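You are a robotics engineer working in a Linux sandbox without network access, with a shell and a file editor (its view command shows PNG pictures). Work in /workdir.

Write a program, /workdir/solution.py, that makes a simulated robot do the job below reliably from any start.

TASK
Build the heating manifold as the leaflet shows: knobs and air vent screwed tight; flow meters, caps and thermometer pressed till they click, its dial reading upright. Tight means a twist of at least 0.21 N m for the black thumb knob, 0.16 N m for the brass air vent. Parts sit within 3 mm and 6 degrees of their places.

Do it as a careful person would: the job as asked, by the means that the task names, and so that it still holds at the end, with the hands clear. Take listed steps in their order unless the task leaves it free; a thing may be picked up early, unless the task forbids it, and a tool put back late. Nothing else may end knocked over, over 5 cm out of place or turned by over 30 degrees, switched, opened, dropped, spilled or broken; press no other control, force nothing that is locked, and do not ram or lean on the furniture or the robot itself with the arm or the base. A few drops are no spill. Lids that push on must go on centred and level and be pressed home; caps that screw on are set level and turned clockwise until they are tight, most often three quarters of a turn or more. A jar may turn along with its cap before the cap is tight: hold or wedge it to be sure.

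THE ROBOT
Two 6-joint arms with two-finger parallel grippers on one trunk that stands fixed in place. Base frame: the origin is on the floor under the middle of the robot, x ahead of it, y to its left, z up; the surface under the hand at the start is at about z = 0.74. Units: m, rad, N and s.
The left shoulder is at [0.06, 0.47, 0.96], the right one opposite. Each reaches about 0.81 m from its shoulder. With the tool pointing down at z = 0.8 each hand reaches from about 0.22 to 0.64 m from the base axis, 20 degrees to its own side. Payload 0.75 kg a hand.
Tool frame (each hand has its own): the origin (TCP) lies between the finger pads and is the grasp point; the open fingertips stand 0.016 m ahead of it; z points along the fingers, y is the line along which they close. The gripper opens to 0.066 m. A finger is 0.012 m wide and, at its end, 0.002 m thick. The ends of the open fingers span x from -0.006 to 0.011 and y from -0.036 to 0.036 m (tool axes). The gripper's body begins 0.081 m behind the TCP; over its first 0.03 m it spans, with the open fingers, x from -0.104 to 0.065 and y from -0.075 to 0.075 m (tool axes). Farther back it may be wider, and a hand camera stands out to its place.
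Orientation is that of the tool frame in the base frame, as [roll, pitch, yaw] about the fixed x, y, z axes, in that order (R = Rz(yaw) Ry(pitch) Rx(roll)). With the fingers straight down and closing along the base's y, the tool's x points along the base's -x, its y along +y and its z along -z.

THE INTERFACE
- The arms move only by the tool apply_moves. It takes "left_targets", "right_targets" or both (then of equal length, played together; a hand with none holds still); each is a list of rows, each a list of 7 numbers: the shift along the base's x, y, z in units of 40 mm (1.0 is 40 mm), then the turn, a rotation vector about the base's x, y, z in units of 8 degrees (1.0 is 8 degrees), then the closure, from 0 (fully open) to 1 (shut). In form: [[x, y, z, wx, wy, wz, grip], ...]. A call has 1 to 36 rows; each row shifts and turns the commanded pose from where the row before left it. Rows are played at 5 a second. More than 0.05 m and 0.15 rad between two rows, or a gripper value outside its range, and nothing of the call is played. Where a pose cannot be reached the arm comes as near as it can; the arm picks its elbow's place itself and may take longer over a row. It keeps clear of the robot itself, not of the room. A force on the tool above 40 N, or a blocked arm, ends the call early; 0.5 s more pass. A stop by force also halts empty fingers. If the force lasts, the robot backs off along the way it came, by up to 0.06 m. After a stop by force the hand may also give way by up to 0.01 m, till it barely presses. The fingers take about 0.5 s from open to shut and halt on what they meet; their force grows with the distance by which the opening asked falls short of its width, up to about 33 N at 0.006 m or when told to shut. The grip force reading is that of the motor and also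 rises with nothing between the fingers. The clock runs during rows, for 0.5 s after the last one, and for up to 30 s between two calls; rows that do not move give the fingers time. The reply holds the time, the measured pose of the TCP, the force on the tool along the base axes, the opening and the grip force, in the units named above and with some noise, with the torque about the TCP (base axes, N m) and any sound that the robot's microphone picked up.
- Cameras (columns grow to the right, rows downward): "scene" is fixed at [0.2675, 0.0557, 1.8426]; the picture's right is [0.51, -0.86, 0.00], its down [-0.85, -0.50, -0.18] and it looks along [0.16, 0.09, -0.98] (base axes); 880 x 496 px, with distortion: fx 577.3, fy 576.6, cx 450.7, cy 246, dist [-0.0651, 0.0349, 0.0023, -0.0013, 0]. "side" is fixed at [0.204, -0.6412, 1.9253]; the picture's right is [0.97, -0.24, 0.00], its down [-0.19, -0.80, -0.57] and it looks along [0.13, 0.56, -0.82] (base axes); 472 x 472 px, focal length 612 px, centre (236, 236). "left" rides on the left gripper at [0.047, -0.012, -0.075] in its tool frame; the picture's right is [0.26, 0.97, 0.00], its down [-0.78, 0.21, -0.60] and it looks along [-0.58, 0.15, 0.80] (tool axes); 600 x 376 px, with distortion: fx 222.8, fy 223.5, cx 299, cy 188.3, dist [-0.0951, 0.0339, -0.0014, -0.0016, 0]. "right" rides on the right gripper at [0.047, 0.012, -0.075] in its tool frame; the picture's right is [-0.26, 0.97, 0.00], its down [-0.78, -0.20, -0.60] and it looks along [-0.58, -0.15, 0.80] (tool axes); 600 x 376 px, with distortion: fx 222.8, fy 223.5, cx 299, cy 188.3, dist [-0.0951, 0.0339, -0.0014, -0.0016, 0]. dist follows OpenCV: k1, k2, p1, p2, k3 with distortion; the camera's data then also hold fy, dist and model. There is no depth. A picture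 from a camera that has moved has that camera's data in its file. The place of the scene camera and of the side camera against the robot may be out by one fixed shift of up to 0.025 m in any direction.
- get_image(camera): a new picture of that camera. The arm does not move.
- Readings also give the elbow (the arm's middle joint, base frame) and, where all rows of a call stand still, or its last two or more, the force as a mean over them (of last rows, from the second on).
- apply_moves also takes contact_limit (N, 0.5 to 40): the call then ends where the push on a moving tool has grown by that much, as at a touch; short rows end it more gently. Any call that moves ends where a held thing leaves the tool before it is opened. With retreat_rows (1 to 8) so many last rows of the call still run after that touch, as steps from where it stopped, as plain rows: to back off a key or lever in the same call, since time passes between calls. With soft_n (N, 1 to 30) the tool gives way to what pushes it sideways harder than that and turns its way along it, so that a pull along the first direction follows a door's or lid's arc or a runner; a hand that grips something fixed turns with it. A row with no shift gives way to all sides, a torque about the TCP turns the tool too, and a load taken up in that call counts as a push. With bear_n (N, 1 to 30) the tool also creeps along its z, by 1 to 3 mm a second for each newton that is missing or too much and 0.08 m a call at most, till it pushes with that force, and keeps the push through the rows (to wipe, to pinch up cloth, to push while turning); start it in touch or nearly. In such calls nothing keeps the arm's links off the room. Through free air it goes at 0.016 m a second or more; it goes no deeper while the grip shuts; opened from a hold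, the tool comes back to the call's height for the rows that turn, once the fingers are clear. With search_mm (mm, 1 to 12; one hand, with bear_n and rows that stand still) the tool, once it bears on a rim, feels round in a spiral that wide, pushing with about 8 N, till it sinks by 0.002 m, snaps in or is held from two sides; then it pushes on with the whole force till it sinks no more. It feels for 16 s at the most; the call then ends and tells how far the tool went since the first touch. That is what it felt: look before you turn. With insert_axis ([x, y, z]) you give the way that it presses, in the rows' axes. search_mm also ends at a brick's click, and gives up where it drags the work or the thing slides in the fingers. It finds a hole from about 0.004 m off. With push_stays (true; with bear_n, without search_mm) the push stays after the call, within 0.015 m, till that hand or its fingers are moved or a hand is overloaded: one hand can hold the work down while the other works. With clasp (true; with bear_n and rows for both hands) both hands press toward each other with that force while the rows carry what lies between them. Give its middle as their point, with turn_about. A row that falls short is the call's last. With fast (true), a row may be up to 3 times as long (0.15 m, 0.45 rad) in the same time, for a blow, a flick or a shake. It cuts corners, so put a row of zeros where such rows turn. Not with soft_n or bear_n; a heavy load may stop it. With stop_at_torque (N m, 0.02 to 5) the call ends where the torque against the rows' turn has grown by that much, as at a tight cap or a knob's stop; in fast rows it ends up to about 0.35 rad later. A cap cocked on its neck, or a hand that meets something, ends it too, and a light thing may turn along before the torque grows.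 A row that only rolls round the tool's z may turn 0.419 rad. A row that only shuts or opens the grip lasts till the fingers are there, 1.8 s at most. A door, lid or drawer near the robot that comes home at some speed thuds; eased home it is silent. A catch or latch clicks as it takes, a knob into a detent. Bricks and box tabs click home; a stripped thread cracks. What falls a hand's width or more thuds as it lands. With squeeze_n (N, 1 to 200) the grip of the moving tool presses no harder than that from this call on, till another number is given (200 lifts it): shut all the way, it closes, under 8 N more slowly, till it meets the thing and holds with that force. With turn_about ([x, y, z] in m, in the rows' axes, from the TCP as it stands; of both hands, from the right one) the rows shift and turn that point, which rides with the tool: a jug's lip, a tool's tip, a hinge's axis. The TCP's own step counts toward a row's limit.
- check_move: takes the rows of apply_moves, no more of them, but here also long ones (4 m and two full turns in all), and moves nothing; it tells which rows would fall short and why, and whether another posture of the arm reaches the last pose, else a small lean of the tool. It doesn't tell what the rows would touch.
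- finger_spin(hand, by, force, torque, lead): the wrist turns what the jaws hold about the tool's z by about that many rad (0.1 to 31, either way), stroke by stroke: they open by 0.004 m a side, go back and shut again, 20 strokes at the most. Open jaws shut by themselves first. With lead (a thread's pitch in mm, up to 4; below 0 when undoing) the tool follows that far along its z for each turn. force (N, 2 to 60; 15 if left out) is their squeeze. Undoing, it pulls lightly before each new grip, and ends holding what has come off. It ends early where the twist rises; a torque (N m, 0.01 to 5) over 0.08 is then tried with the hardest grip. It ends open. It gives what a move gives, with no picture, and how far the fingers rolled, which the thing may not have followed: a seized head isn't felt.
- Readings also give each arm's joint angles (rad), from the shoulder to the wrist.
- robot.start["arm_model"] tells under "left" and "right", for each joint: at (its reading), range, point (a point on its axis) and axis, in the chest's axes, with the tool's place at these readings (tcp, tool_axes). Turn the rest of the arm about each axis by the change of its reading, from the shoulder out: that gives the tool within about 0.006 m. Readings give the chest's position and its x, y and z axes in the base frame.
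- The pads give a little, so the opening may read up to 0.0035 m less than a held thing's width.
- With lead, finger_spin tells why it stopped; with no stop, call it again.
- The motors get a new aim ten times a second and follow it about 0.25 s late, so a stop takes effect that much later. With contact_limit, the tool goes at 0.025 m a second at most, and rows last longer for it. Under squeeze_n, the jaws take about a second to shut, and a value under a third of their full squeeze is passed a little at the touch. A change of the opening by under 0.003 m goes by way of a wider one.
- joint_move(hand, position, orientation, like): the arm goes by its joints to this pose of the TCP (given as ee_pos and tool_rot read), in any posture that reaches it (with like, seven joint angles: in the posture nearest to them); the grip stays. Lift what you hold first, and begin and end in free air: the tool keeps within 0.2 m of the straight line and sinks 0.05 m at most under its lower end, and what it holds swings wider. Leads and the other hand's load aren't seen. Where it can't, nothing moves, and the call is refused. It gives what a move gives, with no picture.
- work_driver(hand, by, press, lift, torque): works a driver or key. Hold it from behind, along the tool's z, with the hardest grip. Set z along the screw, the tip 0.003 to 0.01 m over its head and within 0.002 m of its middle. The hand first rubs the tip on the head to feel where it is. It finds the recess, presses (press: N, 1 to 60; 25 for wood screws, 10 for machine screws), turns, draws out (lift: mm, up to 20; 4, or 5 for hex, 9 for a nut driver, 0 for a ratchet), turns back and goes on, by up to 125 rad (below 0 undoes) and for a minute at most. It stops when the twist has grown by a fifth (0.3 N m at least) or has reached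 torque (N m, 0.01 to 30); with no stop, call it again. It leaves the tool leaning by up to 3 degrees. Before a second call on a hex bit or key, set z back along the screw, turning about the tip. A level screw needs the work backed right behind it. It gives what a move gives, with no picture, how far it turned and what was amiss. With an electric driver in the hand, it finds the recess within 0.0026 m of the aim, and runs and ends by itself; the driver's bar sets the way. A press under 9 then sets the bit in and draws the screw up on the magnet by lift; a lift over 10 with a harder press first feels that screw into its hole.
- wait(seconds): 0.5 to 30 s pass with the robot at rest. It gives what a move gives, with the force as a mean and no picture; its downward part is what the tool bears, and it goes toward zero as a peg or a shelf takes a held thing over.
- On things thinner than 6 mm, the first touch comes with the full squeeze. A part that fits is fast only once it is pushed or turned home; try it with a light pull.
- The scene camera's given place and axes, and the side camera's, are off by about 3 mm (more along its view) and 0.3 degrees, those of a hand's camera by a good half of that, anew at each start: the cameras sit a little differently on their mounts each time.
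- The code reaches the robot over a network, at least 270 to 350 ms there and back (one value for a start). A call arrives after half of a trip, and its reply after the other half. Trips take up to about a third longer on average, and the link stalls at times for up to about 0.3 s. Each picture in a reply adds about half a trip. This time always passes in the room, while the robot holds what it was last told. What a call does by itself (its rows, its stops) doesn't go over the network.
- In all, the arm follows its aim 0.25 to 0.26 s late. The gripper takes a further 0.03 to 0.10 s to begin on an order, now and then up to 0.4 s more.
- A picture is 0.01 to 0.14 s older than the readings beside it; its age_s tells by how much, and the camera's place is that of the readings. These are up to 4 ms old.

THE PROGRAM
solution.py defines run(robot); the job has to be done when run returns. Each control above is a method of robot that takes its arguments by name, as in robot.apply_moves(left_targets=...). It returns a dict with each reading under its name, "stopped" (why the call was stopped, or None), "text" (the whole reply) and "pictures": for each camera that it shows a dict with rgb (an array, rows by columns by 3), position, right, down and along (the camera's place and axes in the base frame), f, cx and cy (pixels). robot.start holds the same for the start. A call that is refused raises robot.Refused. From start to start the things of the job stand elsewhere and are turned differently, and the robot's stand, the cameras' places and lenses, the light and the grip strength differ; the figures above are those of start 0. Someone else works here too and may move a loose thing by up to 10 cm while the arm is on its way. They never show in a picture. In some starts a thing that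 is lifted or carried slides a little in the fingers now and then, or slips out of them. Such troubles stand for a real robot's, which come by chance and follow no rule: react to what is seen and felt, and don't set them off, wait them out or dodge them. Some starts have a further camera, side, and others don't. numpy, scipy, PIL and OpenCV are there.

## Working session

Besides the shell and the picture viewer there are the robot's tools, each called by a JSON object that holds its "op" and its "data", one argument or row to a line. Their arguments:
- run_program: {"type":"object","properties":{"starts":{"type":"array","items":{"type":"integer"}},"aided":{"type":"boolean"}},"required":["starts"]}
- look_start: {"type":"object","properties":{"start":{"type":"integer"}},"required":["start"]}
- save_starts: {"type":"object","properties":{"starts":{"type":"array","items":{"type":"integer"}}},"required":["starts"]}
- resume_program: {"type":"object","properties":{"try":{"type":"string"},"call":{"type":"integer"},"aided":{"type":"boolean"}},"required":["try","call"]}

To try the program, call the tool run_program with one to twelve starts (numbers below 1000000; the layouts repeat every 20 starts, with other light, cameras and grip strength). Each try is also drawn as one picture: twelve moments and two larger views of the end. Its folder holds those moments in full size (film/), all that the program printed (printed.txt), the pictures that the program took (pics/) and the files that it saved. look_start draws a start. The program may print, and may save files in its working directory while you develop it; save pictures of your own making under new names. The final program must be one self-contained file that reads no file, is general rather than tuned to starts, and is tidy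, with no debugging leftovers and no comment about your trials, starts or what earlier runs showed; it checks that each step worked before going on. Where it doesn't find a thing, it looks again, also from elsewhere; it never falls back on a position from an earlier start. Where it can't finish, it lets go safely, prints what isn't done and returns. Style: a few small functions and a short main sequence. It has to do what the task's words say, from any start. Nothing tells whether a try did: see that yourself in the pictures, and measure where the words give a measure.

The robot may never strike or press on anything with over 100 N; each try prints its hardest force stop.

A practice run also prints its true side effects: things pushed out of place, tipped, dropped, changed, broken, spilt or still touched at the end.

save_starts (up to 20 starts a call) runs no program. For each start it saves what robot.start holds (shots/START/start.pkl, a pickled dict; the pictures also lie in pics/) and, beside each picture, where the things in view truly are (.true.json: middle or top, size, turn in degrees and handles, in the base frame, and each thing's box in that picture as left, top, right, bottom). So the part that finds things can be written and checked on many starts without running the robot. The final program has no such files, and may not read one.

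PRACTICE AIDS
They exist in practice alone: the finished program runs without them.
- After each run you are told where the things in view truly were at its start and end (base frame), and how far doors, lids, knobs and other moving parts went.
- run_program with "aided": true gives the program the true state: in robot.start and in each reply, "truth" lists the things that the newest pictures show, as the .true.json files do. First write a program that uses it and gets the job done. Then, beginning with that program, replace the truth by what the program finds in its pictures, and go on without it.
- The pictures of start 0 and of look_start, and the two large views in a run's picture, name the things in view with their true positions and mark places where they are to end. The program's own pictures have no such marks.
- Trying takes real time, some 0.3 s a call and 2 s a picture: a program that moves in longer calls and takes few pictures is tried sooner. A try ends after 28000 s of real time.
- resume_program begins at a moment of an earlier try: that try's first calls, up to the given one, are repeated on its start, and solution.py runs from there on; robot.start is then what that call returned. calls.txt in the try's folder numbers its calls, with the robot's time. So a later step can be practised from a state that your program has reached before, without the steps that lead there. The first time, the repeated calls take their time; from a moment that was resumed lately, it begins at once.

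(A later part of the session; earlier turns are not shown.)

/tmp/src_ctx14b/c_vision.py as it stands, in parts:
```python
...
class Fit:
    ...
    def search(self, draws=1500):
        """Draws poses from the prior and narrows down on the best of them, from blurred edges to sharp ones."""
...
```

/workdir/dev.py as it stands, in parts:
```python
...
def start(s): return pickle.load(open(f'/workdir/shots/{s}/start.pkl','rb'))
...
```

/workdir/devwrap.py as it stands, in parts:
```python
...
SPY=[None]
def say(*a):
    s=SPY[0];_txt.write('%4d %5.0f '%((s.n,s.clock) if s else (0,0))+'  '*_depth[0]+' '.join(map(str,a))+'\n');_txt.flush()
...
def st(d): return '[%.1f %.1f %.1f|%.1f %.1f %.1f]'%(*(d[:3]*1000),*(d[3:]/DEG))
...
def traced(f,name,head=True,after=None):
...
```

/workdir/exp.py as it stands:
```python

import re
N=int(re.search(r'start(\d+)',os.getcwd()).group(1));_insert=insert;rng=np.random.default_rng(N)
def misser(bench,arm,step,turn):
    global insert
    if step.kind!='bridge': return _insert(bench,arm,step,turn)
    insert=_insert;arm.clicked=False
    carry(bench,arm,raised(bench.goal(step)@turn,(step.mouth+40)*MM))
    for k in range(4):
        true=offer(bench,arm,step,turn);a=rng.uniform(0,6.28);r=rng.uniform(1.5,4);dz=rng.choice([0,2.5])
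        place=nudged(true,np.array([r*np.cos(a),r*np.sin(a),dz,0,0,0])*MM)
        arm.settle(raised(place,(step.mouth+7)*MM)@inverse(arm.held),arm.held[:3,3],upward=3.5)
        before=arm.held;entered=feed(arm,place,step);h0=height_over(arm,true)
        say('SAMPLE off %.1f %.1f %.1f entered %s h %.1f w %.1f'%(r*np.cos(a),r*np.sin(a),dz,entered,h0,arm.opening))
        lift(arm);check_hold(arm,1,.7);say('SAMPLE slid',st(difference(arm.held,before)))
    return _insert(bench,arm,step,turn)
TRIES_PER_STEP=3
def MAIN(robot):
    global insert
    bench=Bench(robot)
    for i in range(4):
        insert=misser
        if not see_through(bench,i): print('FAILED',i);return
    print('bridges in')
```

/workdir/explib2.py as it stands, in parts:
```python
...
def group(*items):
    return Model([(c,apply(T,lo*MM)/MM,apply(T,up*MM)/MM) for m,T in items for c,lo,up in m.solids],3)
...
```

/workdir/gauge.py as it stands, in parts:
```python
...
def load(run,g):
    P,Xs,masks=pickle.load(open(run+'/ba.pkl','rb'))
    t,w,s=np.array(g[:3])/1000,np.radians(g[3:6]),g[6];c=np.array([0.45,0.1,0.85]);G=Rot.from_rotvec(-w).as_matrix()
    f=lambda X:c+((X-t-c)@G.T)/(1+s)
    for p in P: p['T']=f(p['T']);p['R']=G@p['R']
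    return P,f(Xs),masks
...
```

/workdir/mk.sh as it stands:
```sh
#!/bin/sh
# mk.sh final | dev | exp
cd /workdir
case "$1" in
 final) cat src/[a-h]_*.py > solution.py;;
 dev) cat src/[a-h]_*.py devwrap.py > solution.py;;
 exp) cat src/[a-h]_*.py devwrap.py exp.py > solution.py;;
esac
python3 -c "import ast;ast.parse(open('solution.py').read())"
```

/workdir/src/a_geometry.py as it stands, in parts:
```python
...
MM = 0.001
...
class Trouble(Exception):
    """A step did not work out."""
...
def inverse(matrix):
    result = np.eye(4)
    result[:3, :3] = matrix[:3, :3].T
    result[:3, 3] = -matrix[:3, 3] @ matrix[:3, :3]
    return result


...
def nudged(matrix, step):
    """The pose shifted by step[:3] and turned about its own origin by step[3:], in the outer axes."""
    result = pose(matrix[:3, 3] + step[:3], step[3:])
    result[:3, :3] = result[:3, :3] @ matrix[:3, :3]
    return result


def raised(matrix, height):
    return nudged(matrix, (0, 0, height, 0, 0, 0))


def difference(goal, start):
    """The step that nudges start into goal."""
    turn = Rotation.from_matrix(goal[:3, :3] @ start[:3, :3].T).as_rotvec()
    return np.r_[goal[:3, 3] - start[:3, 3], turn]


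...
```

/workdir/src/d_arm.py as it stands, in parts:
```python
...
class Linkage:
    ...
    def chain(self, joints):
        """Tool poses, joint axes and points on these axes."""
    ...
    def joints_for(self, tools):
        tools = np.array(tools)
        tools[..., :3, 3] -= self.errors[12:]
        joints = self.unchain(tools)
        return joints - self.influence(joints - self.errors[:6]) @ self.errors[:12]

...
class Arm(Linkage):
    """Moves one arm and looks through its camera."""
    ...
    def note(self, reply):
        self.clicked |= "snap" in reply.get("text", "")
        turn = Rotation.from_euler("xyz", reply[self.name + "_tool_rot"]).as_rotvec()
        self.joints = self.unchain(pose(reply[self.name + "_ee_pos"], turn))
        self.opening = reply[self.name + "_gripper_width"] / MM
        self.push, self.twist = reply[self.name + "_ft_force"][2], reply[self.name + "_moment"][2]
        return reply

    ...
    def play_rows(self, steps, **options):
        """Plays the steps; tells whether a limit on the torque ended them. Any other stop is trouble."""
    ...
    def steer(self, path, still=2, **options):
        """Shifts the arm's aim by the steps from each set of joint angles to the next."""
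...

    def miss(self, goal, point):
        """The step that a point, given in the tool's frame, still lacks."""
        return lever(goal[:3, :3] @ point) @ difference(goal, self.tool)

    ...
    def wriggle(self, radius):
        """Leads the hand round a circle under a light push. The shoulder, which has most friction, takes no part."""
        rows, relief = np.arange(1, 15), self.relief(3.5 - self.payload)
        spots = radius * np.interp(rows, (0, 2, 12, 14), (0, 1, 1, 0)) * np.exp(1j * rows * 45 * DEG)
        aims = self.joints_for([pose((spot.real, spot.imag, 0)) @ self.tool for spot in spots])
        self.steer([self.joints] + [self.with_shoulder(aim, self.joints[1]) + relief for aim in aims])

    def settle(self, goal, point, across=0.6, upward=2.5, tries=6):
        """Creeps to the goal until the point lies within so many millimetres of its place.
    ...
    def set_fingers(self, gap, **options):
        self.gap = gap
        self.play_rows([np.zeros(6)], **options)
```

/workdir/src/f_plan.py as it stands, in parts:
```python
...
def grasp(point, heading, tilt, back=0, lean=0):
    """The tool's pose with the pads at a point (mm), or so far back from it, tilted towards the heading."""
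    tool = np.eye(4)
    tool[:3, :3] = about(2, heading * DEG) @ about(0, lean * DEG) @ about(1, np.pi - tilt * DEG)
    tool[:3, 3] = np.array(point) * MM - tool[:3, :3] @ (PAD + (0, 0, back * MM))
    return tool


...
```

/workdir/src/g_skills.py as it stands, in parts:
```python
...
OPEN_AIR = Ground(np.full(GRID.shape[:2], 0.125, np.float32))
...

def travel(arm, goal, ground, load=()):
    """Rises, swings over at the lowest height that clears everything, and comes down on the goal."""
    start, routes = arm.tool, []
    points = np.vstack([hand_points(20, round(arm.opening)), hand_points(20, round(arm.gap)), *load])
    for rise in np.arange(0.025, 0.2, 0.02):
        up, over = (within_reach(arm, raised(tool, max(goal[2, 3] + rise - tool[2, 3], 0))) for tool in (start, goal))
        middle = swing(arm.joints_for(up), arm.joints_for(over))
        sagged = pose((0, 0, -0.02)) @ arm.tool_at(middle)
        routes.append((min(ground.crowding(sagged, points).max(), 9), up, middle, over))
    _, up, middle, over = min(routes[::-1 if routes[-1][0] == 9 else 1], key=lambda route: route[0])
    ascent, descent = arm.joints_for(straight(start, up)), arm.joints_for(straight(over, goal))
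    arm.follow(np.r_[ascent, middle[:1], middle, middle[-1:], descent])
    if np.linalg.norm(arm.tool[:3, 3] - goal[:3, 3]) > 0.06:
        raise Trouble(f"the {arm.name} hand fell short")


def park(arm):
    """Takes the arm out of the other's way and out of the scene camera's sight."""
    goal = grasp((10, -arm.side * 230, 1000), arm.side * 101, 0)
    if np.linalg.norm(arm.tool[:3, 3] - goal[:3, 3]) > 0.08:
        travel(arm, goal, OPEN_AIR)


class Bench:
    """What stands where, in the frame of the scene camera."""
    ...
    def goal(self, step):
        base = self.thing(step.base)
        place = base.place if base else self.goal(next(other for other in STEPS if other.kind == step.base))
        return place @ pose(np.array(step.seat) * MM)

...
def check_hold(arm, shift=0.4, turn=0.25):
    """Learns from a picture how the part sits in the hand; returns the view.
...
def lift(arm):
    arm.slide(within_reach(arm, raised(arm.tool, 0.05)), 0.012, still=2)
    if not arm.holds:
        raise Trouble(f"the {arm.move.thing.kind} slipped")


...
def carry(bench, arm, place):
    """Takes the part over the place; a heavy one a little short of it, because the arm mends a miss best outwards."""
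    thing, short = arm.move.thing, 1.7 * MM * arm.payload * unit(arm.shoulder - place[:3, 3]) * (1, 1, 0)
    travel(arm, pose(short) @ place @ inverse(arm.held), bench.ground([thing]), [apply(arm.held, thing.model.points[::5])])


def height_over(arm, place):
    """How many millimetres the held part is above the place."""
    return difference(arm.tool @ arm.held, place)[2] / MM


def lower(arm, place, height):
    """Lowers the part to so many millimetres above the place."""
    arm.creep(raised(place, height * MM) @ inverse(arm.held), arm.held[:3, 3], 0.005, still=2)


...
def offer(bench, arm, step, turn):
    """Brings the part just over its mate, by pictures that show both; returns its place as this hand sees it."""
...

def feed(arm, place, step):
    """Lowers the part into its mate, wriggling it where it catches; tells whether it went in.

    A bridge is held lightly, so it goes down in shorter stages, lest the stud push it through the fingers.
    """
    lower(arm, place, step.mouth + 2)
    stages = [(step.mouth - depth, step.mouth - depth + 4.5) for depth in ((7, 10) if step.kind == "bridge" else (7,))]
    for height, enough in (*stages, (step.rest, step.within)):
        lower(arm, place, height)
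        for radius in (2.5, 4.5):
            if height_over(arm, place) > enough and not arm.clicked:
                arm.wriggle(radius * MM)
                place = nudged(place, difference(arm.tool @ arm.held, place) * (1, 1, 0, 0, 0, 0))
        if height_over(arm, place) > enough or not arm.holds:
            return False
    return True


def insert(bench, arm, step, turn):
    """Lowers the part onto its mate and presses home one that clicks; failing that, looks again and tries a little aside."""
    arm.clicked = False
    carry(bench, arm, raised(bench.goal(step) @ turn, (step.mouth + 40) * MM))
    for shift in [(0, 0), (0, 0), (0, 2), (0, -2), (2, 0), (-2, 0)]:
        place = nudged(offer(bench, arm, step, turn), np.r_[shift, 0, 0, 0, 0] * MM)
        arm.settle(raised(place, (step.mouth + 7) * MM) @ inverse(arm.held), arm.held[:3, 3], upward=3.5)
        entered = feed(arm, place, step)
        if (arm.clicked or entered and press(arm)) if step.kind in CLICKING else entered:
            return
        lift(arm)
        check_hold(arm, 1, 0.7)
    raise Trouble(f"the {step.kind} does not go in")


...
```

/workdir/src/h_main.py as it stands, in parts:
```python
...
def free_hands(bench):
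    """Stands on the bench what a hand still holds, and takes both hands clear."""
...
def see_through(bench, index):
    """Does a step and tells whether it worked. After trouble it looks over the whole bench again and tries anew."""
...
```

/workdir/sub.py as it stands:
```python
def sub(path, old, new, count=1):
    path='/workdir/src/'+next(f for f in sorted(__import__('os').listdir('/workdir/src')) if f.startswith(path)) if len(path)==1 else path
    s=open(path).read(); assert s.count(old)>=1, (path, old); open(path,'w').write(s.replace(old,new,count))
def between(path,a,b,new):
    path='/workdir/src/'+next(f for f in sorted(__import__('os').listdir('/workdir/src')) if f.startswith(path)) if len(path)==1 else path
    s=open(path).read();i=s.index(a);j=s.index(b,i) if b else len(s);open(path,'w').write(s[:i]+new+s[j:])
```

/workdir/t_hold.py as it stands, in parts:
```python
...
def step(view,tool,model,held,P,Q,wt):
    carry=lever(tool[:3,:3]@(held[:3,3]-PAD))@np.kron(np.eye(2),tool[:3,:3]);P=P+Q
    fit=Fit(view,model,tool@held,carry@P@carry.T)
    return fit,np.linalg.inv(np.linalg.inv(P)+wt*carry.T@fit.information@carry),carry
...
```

```bash
cd /workdir && sh mk.sh final; python3 - <<'EOF'
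import glob,re
for f in sorted(glob.glob('/workdir/runs/043*/log.txt')):
    print(f.split('/')[3]);acc=[]
    for l in open(f):
        if 'settle' in l: acc=[l.split()[3]+' t'+re.search(r'\|(\S+)',l).group(1)]
        elif ' lower ' in l or 'wriggle' in l:
            m=re.search(r'\[(\S+) (\S+) (\S+)\|.*\]w(\S+) F\[\s*\S+\s+\S+\s+(\S+)\]',l.split('->')[1])
            if m: acc.append(('W' if 'wriggle' in l else '')+'%s,%s,%s/%s'%(m[1],m[2],m[3],m[5]))
        elif 'SAMPLE off' in l: print(' ',l.split()[0],l.split('SAMPLE')[1].strip(),'|',' '.join(acc))
        elif 'SAMPLE slid' in l: print('        ',l.split('SAMPLE')[1].strip())
        elif 'TROUBLE' in l: print('   ',' '.join(l.split())[:90])
EOF
```

```text
043_start1400
    39 149 TROUBLE in approach : the cap is not where it was
  197 off -2.5 3.1 0.0 entered True h 0.1 w 19.3 | L t0.9 0.1,-0.2,21.8/3 0.9,-0.6,21.3/10 W0.9,-2.3,20.5/4 W0.1,-2.9,15.8/1 -0.1,-0.1,14.7/3 0.3,-0.3,0.1/5
         slid [-1.4 0.1 0.3|-0.3 0.6 0.6]
  219 off 2.0 -0.0 0.0 entered True h 0.5 w 19.4 | L t1.3 -0.5,-0.1,24.1/3 1.8,-0.7,21.0/11 W2.2,-1.1,20.9/4 W-0.9,-0.5,15.2/1 0.1,-0.7,14.4/4 0.4,-0.6,3.9/10 W0.3,-1.2,3.7/6 W0.1,-0.3,0.5/2
         slid [0.1 -0.0 -2.9|0.4 1.0 -0.5]
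  232 off -0.5 -2.1 0.0 entered True h 0.0 w 17.7 | L t2.4 -0.3,-0.2,25.2/3 2.4,2.4,15.6/2 2.3,2.3,13.6/3 2.3,0.7,4.6/9 W2.0,0.5,2.7/4 W1.8,1.2,0.0/2
         slid [2.7 -0.3 -6.1|-0.8 5.2 0.3]
  247 off -2.1 -1.1 0.0 entered True h 1.1 w 16.8 | L t7.5 0.4,-0.3,24.7/3 1.2,0.2,16.0/3 1.2,1.5,11.9/3 0.9,0.7,1.1/4
         slid [0.2 -0.1 -1.9|0.2 1.1 -0.7]
  286 off 3.7 -1.1 2.5 entered True h 4.9 w 18.2 | R t36.2 -0.9,0.4,23.7/3 0.5,0.8,19.1/5 2.1,1.7,17.6/8 W1.9,1.0,14.3/6 1.0,0.9,5.3/9 W6.2,-0.8,3.7/5 W9.1,-5.3,2.4/7
    288 682 TROUBLE in mount : the bridge does not sit well in the hand
    303 710 TROUBLE in travel : the right hand fell short
    304 711 TROUBLE in travel : the right hand fell short
    305 715 TROUBLE in travel : the right hand fell short
    306 717 TROUBLE in travel : the right hand fell short
    308 720 TROUBLE in travel : the right hand fell short
    309 722 TROUBLE in travel : the right hand fell short
    310 724 TROUBLE in travel : the right hand fell short
043_start1405
  140 off -1.1 1.8 0.0 entered True h -0.6 w 19.6 | L t1.1 -2.0,1.1,22.3/3 0.4,-1.0,16.1/3 0.7,-0.4,13.0/3 0.9,-0.5,-0.6/4
         slid [-0.4 0.1 0.2|-0.3 -0.6 0.0]
  151 off 0.4 3.4 2.5 entered True h 3.3 w 19.6 | L t0.5 -0.8,0.4,25.1/3 0.9,-0.4,18.2/8 -0.0,-1.8,10.4/8 -0.0,-2.0,0.8/8
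         slid [0.3 0.2 -0.8|0.2 0.9 0.2]
  169 off 0.6 -1.6 0.0 entered True h 2.1 w 19.6 | L t1.5 0.5,-0.2,25.2/2 1.4,-0.6,20.7/8 W1.5,-0.8,20.4/5 W0.9,1.3,19.4/6 -0.1,0.3,12.4/5 0.7,0.5,3.1/11 W2.6,1.4,2.1/3
         slid [1.7 -0.1 -2.6|-0.0 0.2 -0.3]
  186 off -0.5 -3.2 0.0 entered True h -1.0 w 17.8 | L t1.6 -0.3,0.3,25.0/3 1.1,-0.6,19.7/8 W1.2,-1.1,19.6/4 W0.6,2.7,13.8/3 0.9,0.1,12.7/3 0.7,0.4,-1.0/3
         slid [0.6 -0.1 -4.1|-0.1 3.4 0.9]
  223 off -1.5 -1.7 2.5 entered True h 1.5 w 19.5 | R t0.9 -0.4,-0.6,22.5/2 0.6,0.3,21.3/6 W-0.8,1.7,14.6/-1 0.1,0.2,12.5/2 0.7,0.4,3.8/3 W-0.5,1.9,-1.0/5
         slid [-3.6 -0.1 2.2|0.1 -0.6 -0.4]
  237 off -2.8 -1.7 0.0 entered True h -1.5 w 16.4 | R t0.1 0.7,0.5,24.3/1 0.5,1.6,18.7/9 0.5,1.9,17.1/12 W-1.0,1.3,14.7/5 0.6,0.4,-1.5/6
         slid [1.5 -0.1 -0.4|0.0 0.0 0.3]
  253 off -2.9 1.6 0.0 entered True h -0.4 w 16.2 | R t-0.2 -0.4,0.0,23.0/3 -0.0,0.3,16.0/3 -0.3,-0.1,11.9/3 0.1,-0.5,-0.4/4
         slid [0.7 -0.1 -1.1|0.1 0.6 -0.1]
  274 off 0.8 1.7 2.5 entered True h 4.1 w 15.7 | R t-1.8 -1.0,-1.3,23.5/1 1.9,0.9,15.4/2 1.0,0.3,13.2/2 -0.2,0.8,5.9/8 W-1.1,-0.5,1.6/3
         slid [-0.1 0.4 -0.1|0.0 -0.0 -0.6]
    290 591 TROUBLE in insert : the bridge slipped
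043_start1409
  170 off -3.3 -1.4 0.0 entered True h -1.6 w 19.6 | L t0.5 0.1,0.6,23.6/3 1.5,-0.2,20.6/10 W2.9,1.3,18.6/1 0.9,-0.3,15.0/4 0.6,-0.2,-1.6/5
         slid [0.3 -0.0 -1.4|-0.0 1.1 -0.2]
  181 off -2.7 1.8 0.0 entered False h 0.1 w 14.9 | L t1.5 -0.1,0.1,25.2/3 1.6,-1.3,19.3/10 -1.8,0.5,8.0/5 -0.3,0.9,0.1/6
    182 425 TROUBLE in mount : the bridge slipped
  282 off 1.7 -1.2 2.5 entered True h 4.0 w 19.6 | R t30.9 -1.0,-0.6,22.8/3 1.7,0.1,18.8/5 1.9,0.3,18.3/8 W2.0,0.6,17.6/4 W-1.8,0.4,9.2/1 0.1,0.1,1.5/3
         slid [-1.2 -0.3 -0.5|-0.1 2.1 -0.8]
  293 off -3.7 0.8 0.0 entered False h 21.0 w 19.5 | R t35.4 0.2,0.2,24.5/3 1.2,1.1,21.7/8 W1.3,1.5,21.5/7 W0.2,2.1,21.0/5
         slid [-0.4 -0.2 -0.3|0.8 -0.8 -0.2]
  311 off 3.1 -2.5 0.0 entered True h -2.3 w 19.5 | R t34.4 -0.7,-0.6,24.6/3 1.4,3.5,21.3/7 W2.6,3.4,21.1/5 W-3.4,1.8,9.1/2 -0.1,-0.0,8.9/2 0.6,0.3,3.9/4 W-3.6,2.1,-2.3/3
         slid [-1.2 -0.3 -0.9|0.0 -0.4 -0.3]
  328 off -0.2 -2.6 0.0 entered True h 1.2 w 19.5 | R t34.0 -0.7,-0.7,23.9/3 0.9,2.0,17.9/5 -0.1,1.8,15.3/4 0.4,1.8,1.2/5
         slid [-0.2 0.0 0.5|-0.3 0.6 -0.1]
043_start1410
    92 245 TROUBLE in approach : the return bar is not where it was
  209 off 2.0 3.1 0.0 entered False h 19.7 w 19.5 | L t1.7 0.2,0.7,23.4/3 1.7,-0.5,20.4/9 W2.0,-0.3,19.9/7 W2.1,0.0,19.7/7
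         slid [0.4 0.4 0.4|-0.2 2.6 0.3]
  220 off -2.6 0.5 2.5 entered True h 3.1 w 19.5 | L t4.8 0.1,0.2,24.9/2 -0.4,0.2,17.5/9 2.5,0.4,8.9/4 2.6,0.3,0.6/5
         slid [-0.1 -0.2 -1.1|-0.2 1.2 -0.2]
  231 off -1.6 -2.3 0.0 entered False h 19.9 w 19.5 | L t6.2 -0.3,-0.6,26.5/3 1.1,-1.6,20.5/10 W1.7,-2.0,20.5/5 W0.8,-0.6,19.9/6
         slid [0.1 -0.1 -1.1|-0.6 0.6 -0.3]
  248 off -2.1 0.0 2.5 entered True h 2.2 w 19.5 | L t6.9 -0.3,-0.9,26.1/2 0.8,-1.6,17.3/3 1.1,-0.2,12.1/3 1.0,-0.1,2.8/7 W1.0,-0.5,-0.3/1
         slid [-0.1 0.2 0.0|-0.4 -0.1 0.3]
  289 off -1.3 -2.0 2.5 entered True h 3.8 w 19.2 | R t10.3 -1.0,-1.2,19.6/6 -0.1,-0.5,19.1/11 0.9,2.4,8.4/4 1.0,2.1,1.3/5
         slid [-0.5 0.0 -0.3|0.0 -0.5 -1.0]
  303 off 1.8 -1.2 2.5 entered False h 22.1 w 19.1 | R t9.9 0.0,0.3,25.2/3 1.0,1.2,20.0/10 W1.7,1.0,20.1/3 W1.2,0.5,19.6/7
         slid [0.7 0.1 -0.9|0.4 1.5 -0.1]
  321 off 2.5 0.3 2.5 entered False h 22.8 w 19.2 | R t11.4 -0.2,-1.3,23.6/3 2.0,0.6,20.7/8 W2.0,0.9,20.7/4 W2.4,1.5,20.3/5
         slid [0.3 0.1 -0.6|0.4 1.2 0.0]
  339 off 0.2 3.2 0.0 entered False h 21.9 w 19.2 | R t13.1 -0.4,-0.4,23.5/3 2.5,1.6,23.2/11 W2.5,3.0,23.4/3 W1.7,1.7,21.9/10
         slid [0.3 0.0 -1.5|0.5 1.3 0.1]
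```

```bash
cd /workdir; ./ll 043 1400 262 310 150 | grep -v "fit#.*assembly"
```

```text
262 fit#159 bridge 0.60/0.87 [-0.4 0.1 -1.2|0.2 0.1 -0.4]
262 -> cpu13
262 do_step 3
262 next_move 3 -> Move(2.7 bridge(338.1 -215.2 740.1|0 -0.1 y-72.8) R tilt36 w20 own)
262 pick Move(2.7 bridge(338.1 -215.2 740.1|0 -0.1 y-72.8) R tilt36 w20 own)
262 approach R bridge(338.1 -215.2 740.1|0 -0.1 y-72.8) (-1.9 0 22|36 0 y180) 44
263 travel L (9.3 226.6 1008 y79) -> [-5.5 -0.3 -13.4|0.9 -0.7 -0.3]
265 travel R (337.5 -213.5 817.1|10 -34.1 y107.2) -> [4 1.5 4.4|1.7 -1 -0.1]
266 fit#160 bridge 0.93/0.71 [-1.3 0.6 1.9|-0.1 0 -0.2]
269 fit#161 bridge 0.77/0.84 [-0.7 -1.8 -2.2|-0.8 0.2 0]
270 settle R (335.6 -214.3 761.7|9.7 -35.1 y107.3) -> True [0.8 0 0.3|-0.2 0.3 -0.1]
270 -> (336 -216.5 739.7|0.2 0.9 y-73)
271 shut R bridge 20 -> w19.6 F[-2 -4 3]
273 fit#162 bridge 0.59/0.87 [-1.5 -1 -1.3|-0.5 0.1 0.4]
273 fit#163 bridge 0.59/0.87 [-1.6 -1.1 -1.3|-0.9 0.9 0.5]
273 fit#164 bridge 0.57/0.85 [-1.8 -1.2 -1.3|-1.4 2.3 0.5]
273 drop_off R True -> (535.2 -28.6 787 y-0.2),
273 mount R bridge@(0, -122, 47) 
274 travel R (533.6 -28.1 870.1|35.6 0.1 y179.1) -> [2.5 -0.5 14|0.9 -2.1 -0.3]
274 offer R bridge@(0, -122, 47) 
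275 lower R (535.2 -28.6 787 y-0.2) 44 -> [2.7 -1.2 46.1|0 -0.4 -0.5]w19.6 F[14 16 -4]
276 fit#165 bridge 0.61/0.86 [-0.7 0.2 0.5|0 0.1 -0.3]
276 fit#166 bridge 0.63/0.86 [-1 0.2 0.8|-1.3 0.3 -0.4]
276 fit#167 bridge 0.63/0.87 [-1 0.1 0.9|-2 0.4 -0.4]
277 lower R (534.4 -30.5 786.6|-0.4 -0.1 y-0.5) 35 -> [-0.6 -1 32.9|-0.9 0.9 0.1]w19.6 F[-1 -1 2]
278 fit#169 bridge 0.64/0.84 [-0.2 0.1 0.2|0 0.1 -0.1]
278 fit#170 bridge 0.63/0.85 [-0.2 0.1 0.2|-0.3 0.2 0]
278 fit#171 bridge 0.65/0.85 [-0.3 0.1 0.2|0 0.1 -0.1]
278 -> (533.5 -29.8 786.7|-0.5 0.1 y-0.8)
279 settle R (536.3 -30.8 838.7|36.2 -0.2 y178.8) -> True [0.2 -0.3 -0.8|0.5 0 -0.1]
280 lower R (537.2 -31 789.2|-0.5 0.1 y-0.8) 24 -> [-0.9 0.4 23.7|-0.4 0.1 0.2]w19.6 F[1 1 3]
281 lower R (537.2 -31 789.2|-0.5 0.1 y-0.8) 15 -> [0.5 0.8 19.1|-0.1 -0.5 -0.2]w19.6 F[-3 -4 5]
282 lower R (537.2 -31 789.2|-0.5 0.1 y-0.8) 12 -> [2.1 1.7 17.6|-0.1 -1.2 0.2]w19.6 F[-2 -1 8]
283 wriggle R 0.0025 -> [1.9 1 14.3|-0.1 -1.1 0]w19.6 F[1 2 6]
284 lower R (539 -30 789.2|-0.5 0.1 y-0.8) -1 -> [1 0.9 5.3|-0.1 -1.4 0.3]w18.3 F[-5 -6 9]
285 wriggle R 0.0025 -> [6.2 -0.8 3.7|0.1 -1.6 -0.2]w18.2 F[-2 -4 5]
286 wriggle R 0.0045 -> [9.1 -5.3 2.4|-0.4 -1.8 -0.6]w18.2 F[4 3 7]
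286 feed R (537.2 -31 789.2|-0.5 0.1 y-0.8) bridge@(0, -122, 47) -> True
286 SAMPLE off 3.7 -1.1 2.5 entered True h 4.9 w 18.2
288 fit#173 bridge 0.13/0.62 [-0.2 1.4 -1.7|0.1 -0.2 -0.9]
288 fit#174 bridge 0.19/0.61 [5.1 1.2 -1|-0.6 -30.9 -0.5]
288 fit#175 bridge 0.20/0.71 [4.6 1.9 17|6.9 37.6 -6.6]
288 TROUBLE in mount : the bridge does not sit well in the hand
288 free_hands 
288 drop_off R -> (364 84 740 y-120),(0 0 0 y180)
288 set_down R (364 84 740 y60)
289 travel R (363.5 83.4 795.4|16.7 30.6 y-120.4) -> [2.2 2.1 -0.6|0 -1.5 -0.5]
290 fit#176 bridge 0.10/0.63 [0 0 0.1|0.1 0 0]
290 fit#177 bridge 0.15/0.78 [-2.3 -2.7 2.5|-13.4 7.9 3.2]
290 fit#178 bridge 0.71/0.80 [-1.1 -2.7 13.1|-21.4 12.9 0.8]
291 !! apply_moves None | right hand out of reach, approached as far as the arm can: row 8 (row 8: the arm can't take that pose from this posture; sho
292 !! apply_moves None | right hand out of reach, approached as far as the arm can: row 1 (row 1: the arm can't take that pose from this posture; sho
293 !! apply_moves None | right hand out of reach, approached as far as the arm can: row 1 (row 1: the arm can't take that pose from this posture; sho
294 !! apply_moves None | right hand out of reach, approached as far as the arm can: row 1 (row 1: the arm can't take that pose from this posture; sho
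296 settle R (363.2 83.3 759.6|26.2 48.9 y-120.1) -> False [-0.2 -0.3 0.7|1.3 2.4 -1.5]
297 lower R (364 84 740 y60) 4 -> [-0.3 -0.5 7.4|-1.2 -2.5 1.4]w18.2 F[-2 -3 8]
301 let_go R 30 -> 
302 fit#179 bridge 0.61/0.38 [-2 -2.3 -1.1|-0.6 0.3 5.7]
303 !! apply_moves None | right hand out of reach, approached as far as the arm can: row 6 (row 6: the arm can't take that pose from this posture; sho
303 TROUBLE in travel : the right hand fell short
304 !! apply_moves None | right hand out of reach, approached as far as the arm can: row 2 (row 2: the arm can't take that pose from this posture; sho
304 TROUBLE in travel : the right hand fell short
304 survey 3
305 !! apply_moves None | right hand out of reach, approached as far as the arm can: row 16 (row 16: joint 4 at its end (1 is at the shoulder); short 
305 TROUBLE in travel : the right hand fell short
305 free_hands 
306 !! apply_moves None | right hand out of reach, approached as far as the arm can: row 4 (row 4: joint 4 at its end (1 is at the shoulder); short by
306 TROUBLE in travel : the right hand fell short
306 survey 3
308 !! apply_moves None | right hand out of reach, approached as far as the arm can: row 8 (row 8: joint 4 at its end (1 is at the shoulder); short by
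308 TROUBLE in travel : the right hand fell short
308 free_hands 
309 !! apply_moves None | right hand out of reach, approached as far as the arm can: row 5 (row 5: joint 4 at its end (1 is at the shoulder); short by
309 TROUBLE in travel : the right hand fell short
310 !! apply_moves None | right hand out of reach, approached as far as the arm can: row 4 (row 4: joint 4 at its end (1 is at the shoulder); short by
310 TROUBLE in travel : the right hand fell short
```

```bash
cd /workdir; grep -ln "joint_move" *.py keep/*.py 2>/dev/null | head; python3 - <<'EOF'
import pickle,numpy as np
L=pickle.load(open('runs/043_start1400/log.pkl','rb'))
for c in L['calls'][287:310]:
    r=c[3]
    if c[1]!='get_image' and 'right_targets' in c[2]: print(c[0],len(c[2]['right_targets']),r['right_ee_pos'],r['right_joint angles'],r['right_tool_rot'])
print(L['calls'][304][3]['text'][:900]);print(L['start']['arm_model']['right']['range'],L['start']['arm_model']['right']['at'])
EOF
```

```text
289 18 [0.3605, 0.0787, 0.7989] [1.056, 0.812, 0.0, 1.323, 0.11, 0.407, -0.031] [3.049, 0.599, -2.171]
291 15 [0.3659, 0.075, 0.7789] [1.061, 0.822, 0.0, 1.494, -0.187, 0.019, 0.265] [3.063, 0.805, -2.196]
292 9 [0.3664, 0.075, 0.779] [1.059, 0.822, 0.0, 1.494, -0.187, 0.017, 0.264] [3.065, 0.806, -2.194]
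293 9 [0.3674, 0.0747, 0.7796] [1.058, 0.822, 0.0, 1.496, -0.204, 0.01, 0.274] [3.07, 0.812, -2.185]
294 8 [0.3674, 0.0747, 0.7794] [1.058, 0.822, 0.0, 1.496, -0.197, 0.01, 0.269] [3.068, 0.812, -2.189]
295 8 [0.3755, 0.0779, 0.767] [1.065, 0.901, 0.0, 1.571, 0.14, -0.396, -0.124] [-3.098, 1.063, -2.087]
296 3 [0.3717, 0.0785, 0.7638] [1.072, 0.906, 0.0, 1.576, 0.147, -0.405, -0.124] [-3.103, 1.063, -2.091]
297 5 [0.3714, 0.0778, 0.76] [1.072, 0.915, 0.0, 1.576, 0.147, -0.417, -0.124] [-3.1, 1.065, -2.089]
298 3 [0.3717, 0.0782, 0.761] [1.072, 0.915, 0.0, 1.574, 0.145, -0.417, -0.12] [-3.105, 1.066, -2.095]
299 1 [0.3724, 0.0798, 0.763] [1.073, 0.915, 0.0, 1.571, 0.145, -0.422, -0.119] [-3.107, 1.075, -2.098]
300 1 [0.3727, 0.0795, 0.7629] [1.073, 0.915, 0.0, 1.571, 0.154, -0.421, -0.126] [-3.105, 1.075, -2.098]
301 5 [0.3752, 0.0851, 0.8187] [1.072, 0.792, 0.0, 1.595, 0.162, -0.349, -0.14] [-3.113, 1.099, -2.1]
303 28 [0.3736, 0.0854, 0.9416] [1.073, 0.532, 0.0, 1.581, 0.653, -0.086, -0.637] [-3.121, 1.096, -2.103]
304 23 [0.381, 0.0821, 0.9799] [1.072, 0.476, 0.0, 1.557, 1.356, -0.087, -1.346] [-3.079, 1.128, -2.095]
305 22 [0.041, -0.1544, 1.0569] [1.681, -0.272, 0.0, 1.887, 3.06, -1.33, -3.018] [-3.082, 0.208, -1.567]
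306 8 [0.0276, -0.1805, 1.0516] [1.737, -0.319, 0.0, 1.941, 3.061, -1.375, -3.012] [-3.079, 0.155, -1.52]
308 22 [0.1046, -0.0998, 1.0375] [1.492, -0.065, 0.0, 1.735, 3.063, -1.302, -3.019] [-3.084, 0.18, -1.752]
309 11 [0.0676, -0.1303, 1.041] [1.595, -0.152, 0.0, 1.813, 3.06, -1.344, -3.018] [-3.077, 0.145, -1.653]
310 9 [0.0475, -0.1583, 1.0439] [1.66, -0.229, 0.0, 1.878, 3.061, -1.381, -3.019] [-3.075, 0.121, -1.59]
clock: 715.0
left_ee_pos: [0.0081, 0.2307, 1.0193]
left_tool_rot: [3.121, 0.007, 1.41]
left_ft_force: [-1.0, -0.5, 0.7]
left_moment: [0.03, -0.04, 0.01]
left_gripper_width: 0.0298
left_grip_force: 0.0
left_joint angles: [1.803, -0.372, 0.0, 2.084, -0.021, 1.424, 0.073]
left_elbow: [0.0723, 0.5235, 1.2622]
right_ee_pos: [0.041, -0.1544, 1.0569]
right_tool_rot: [-3.082, 0.208, -1.567]
right_ft_force: [-0.5, 6.0, 0.0]
right_moment: [0.23, -0.04, 0.03]
right_gripper_width: 0.0303
right_grip_force: 0.0
right_joint angles: [1.681, -0.272, 0.0, 1.887, 3.06, -1.33, -3.018]
right_elbow: [0.0614, -0.4924, 1.2645]
right hand out of reach, approached as far as the arm can: row 16 (row 16: joint 4 at its end (1 is at the shoulder); short by 0.009 m and 0.052 rad)
right joints allow a turn about the tool's z of: [5.934, 0.0]
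chest position: [-0.0001, -0.0, 0.9601]
chest axes: [[1.0, 0.0, 0.0], [0.0, 1
[[-3.05433, 3.05433], [-1.81514, 1.22173], [0.0, 0.0], [0.03491, 3.10669], [-3.05433, 3.05433], [-1.8326, 2.19911], [-3.05433, 3.05433]] [1.1315, 0.71052, 0.0, 0.75608, 0.0014, 1.69314, 1.12644]
```

```bash
cd /workdir && cat > /tmp/ed.py <<'EOF'
exec(open('sub.py').read())
sub('d','''        self.opening = reply[self.name + "_gripper_width"] / MM
''','''        self.opening, self.flipped = reply[self.name + "_gripper_width"] / MM, reply[self.name + "_joint angles"][5] < 0
''')
sub('d','''    def miss(self, goal, point):
''','''    def unflip(self, goal):
        """Rises and goes by the joints to the goal, which rights a wrist that has folded over backwards."""
        self.play_rows([np.array([0, 0, 0.025, 0, 0, 0])] * int((goal[2, 3] - self.tool[2, 3]) / 0.025))
        joints = self.joints_for(goal)
        tool = self.chain(joints)[0]
        self.note(self.robot.joint_move(hand=self.name, position=tool[:3, 3].tolist(), like=np.insert(joints, 2, 0).tolist(),
                                        orientation=Rotation.from_matrix(tool[:3, :3]).as_euler("xyz").tolist()))

    def miss(self, goal, point):
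''')
sub('g','''def travel(arm, goal, ground, load=()):
    """Rises, swings over at the lowest height that clears everything, and comes down on the goal."""
''','''def parking_pose(arm):
    return grasp((10, -arm.side * 230, 1000), arm.side * 101, 0)


def travel(arm, goal, ground, load=()):
    """Rises, swings over at the lowest height that clears everything, and comes down on the goal."""
    if arm.flipped:
        arm.unflip(parking_pose(arm))
''')
sub('g','''    goal = grasp((10, -arm.side * 230, 1000), arm.side * 101, 0)
    if np''','''    goal = parking_pose(arm)
    if np''')
between('g','def feed(','def insert(','''def feed(arm, place, step):
    """Lowers the part into its mate, wriggling it where it catches; tells whether it went in.

    The stud may push a bridge up through the fingers, so that goes down in shorter stages, and a picture has the last word.
    """
    lower(arm, place, step.mouth + 2)
    stages = [(step.mouth - depth, step.mouth - depth + 4.5) for depth in ((7, 10) if step.kind == "bridge" else (7,))]
    for height, enough in (*stages, (step.rest, step.within)):
        lower(arm, place, height)
        for radius in (2.5, 4.5):
            if height_over(arm, place) > enough and not arm.clicked:
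                arm.wriggle(radius * MM)
                place = nudged(place, difference(arm.tool @ arm.held, place) * (1, 1, 0, 0, 0, 0))
        if height_over(arm, place) > enough:
            return False
    if step.kind == "bridge":
        check_hold(arm, 1, 0.7)
        return height_over(arm, place) < step.mouth / 2
    return True


''')
EOF
python3 /tmp/ed.py && sed -n '/^def feed/,/^def swivel/p' src/g_skills.py | tail -25
cat > exp.py <<'EOF'

import re
N=int(re.search(r'start(\d+)',os.getcwd()).group(1));_insert=insert;rng=np.random.default_rng(N)
SQ=200 if N//100==15 else 21
def shut(arm,kind,width):
    arm.set_fingers(0,squeeze_n=SQ if kind=='bridge' else 200);say('SHUT',kind,arm.opening)
    if abs(arm.opening-width)>4.5: raise Trouble(f"the fingers missed the {kind}")
def misser(bench,arm,step,turn):
    global insert
    if step.kind!='bridge': return _insert(bench,arm,step,turn)
    insert=_insert;arm.clicked=False
    carry(bench,arm,raised(bench.goal(step)@turn,(step.mouth+40)*MM))
    for k in range(4):
        true=offer(bench,arm,step,turn);a=rng.uniform(0,6.28);r=rng.uniform(1.5,4);dz=rng.choice([0,2.5])
        place=nudged(true,np.array([r*np.cos(a),r*np.sin(a),dz,0,0,0])*MM)
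        arm.settle(raised(place,(step.mouth+7)*MM)@inverse(arm.held),arm.held[:3,3],upward=3.5)
        before=arm.held;entered=feed(arm,place,step);h0=height_over(arm,true)
        say('SAMPLE off %.1f %.1f %.1f entered %s h %.1f w %.1f'%(r*np.cos(a),r*np.sin(a),dz,entered,h0,arm.opening))
        lift(arm);check_hold(arm,1,.7);say('SAMPLE slid',st(difference(arm.held,before)))
    return _insert(bench,arm,step,turn)
TRIES_PER_STEP=3
Arm.unflip=traced(Arm.unflip,'unflip',True,lambda arm,g:str(SPY[0].calls[-1][3][arm.name+'_joint angles'])+st(difference(g,arm.tool)))
def MAIN(robot):
    global insert
    bench=Bench(robot)
    for i in range(4):
        insert=misser
        if not see_through(bench,i): print('FAILED',i);return
    print('bridges in');free_hands(bench)
    arm=bench.arms[N%2];y=80*np.sign(-arm.shoulder[1]);h=60*np.sign(-arm.shoulder[1])
    travel(arm,grasp((330,y,900),h,30),OPEN_AIR)
    j=arm.joints.copy();j[3]=0.05;arm.steer([arm.joints]+[np.r_[j[:4],p,j[5]] for p in np.linspace(j[4],-.45,9)])
    say('FLIP',SPY[0].calls[-1][3][arm.name+'_joint angles'],arm.flipped)
    travel(arm,grasp((380,-y,910),h*.8,15),OPEN_AIR);say('FLIP after',SPY[0].calls[-1][3][arm.name+'_joint angles'],arm.flipped)
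EOF
cat > samp.py <<'EOF'
import glob,re,sys
for f in sorted(glob.glob('/workdir/runs/%s*/log.txt'%sys.argv[1])):
    print(f.split('/')[3]);acc=[]
    for l in open(f):
        if ' settle ' in l: acc=[l.split()[3]+' t'+re.search(r'\|(\S+)',l).group(1)]
        elif (' lower ' in l or 'wriggle' in l) and '->' in l:
            m=re.search(r'\[(\S+) (\S+) (\S+)\|.*\]w(\S+) F\[\s*\S+\s+\S+\s+(\S+)\]',l.split('->')[1])
            if m: acc.append(('W' if 'wriggle' in l else '')+'%s/%s'%(m[3],m[5]))
        elif 'SAMPLE off' in l: print(' ',l.split()[0],l.split('SAMPLE')[1].strip(),'|',' '.join(acc),end=' ')
        elif 'SAMPLE slid' in l: print(l.split('SAMPLE')[1].strip())
        elif 'TROUBLE' in l or 'FLIP' in l or 'SHUT bridge' in l or 'REFUSED' in l or 'unflip' in l: print('   ',' '.join(l.split())[:150])
EOF
sh mk.sh exp
```

```text
                place = nudged(place, difference(arm.tool @ arm.held, place) * (1, 1, 0, 0, 0, 0))
        if height_over(arm, place) > enough:
            return False
    if step.kind == "bridge":
        check_hold(arm, 1, 0.7)
        return height_over(arm, place) < step.mouth / 2
    return True


def insert(bench, arm, step, turn):
    """Lowers the part onto its mate and presses home one that clicks; failing that, looks again and tries a little aside."""
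    arm.clicked = False
    carry(bench, arm, raised(bench.goal(step) @ turn, (step.mouth + 40) * MM))
    for shift in [(0, 0), (0, 0), (0, 2), (0, -2), (2, 0), (-2, 0)]:
        place = nudged(offer(bench, arm, step, turn), np.r_[shift, 0, 0, 0, 0] * MM)
        arm.settle(raised(place, (step.mouth + 7) * MM) @ inverse(arm.held), arm.held[:3, 3], upward=3.5)
        entered = feed(arm, place, step)
        if (arm.clicked or entered and press(arm)) if step.kind in CLICKING else entered:
            return
        lift(arm)
        check_hold(arm, 1, 0.7)
    raise Trouble(f"the {step.kind} does not go in")


def swivel(arm, angle, rise=0.0, **options):
```

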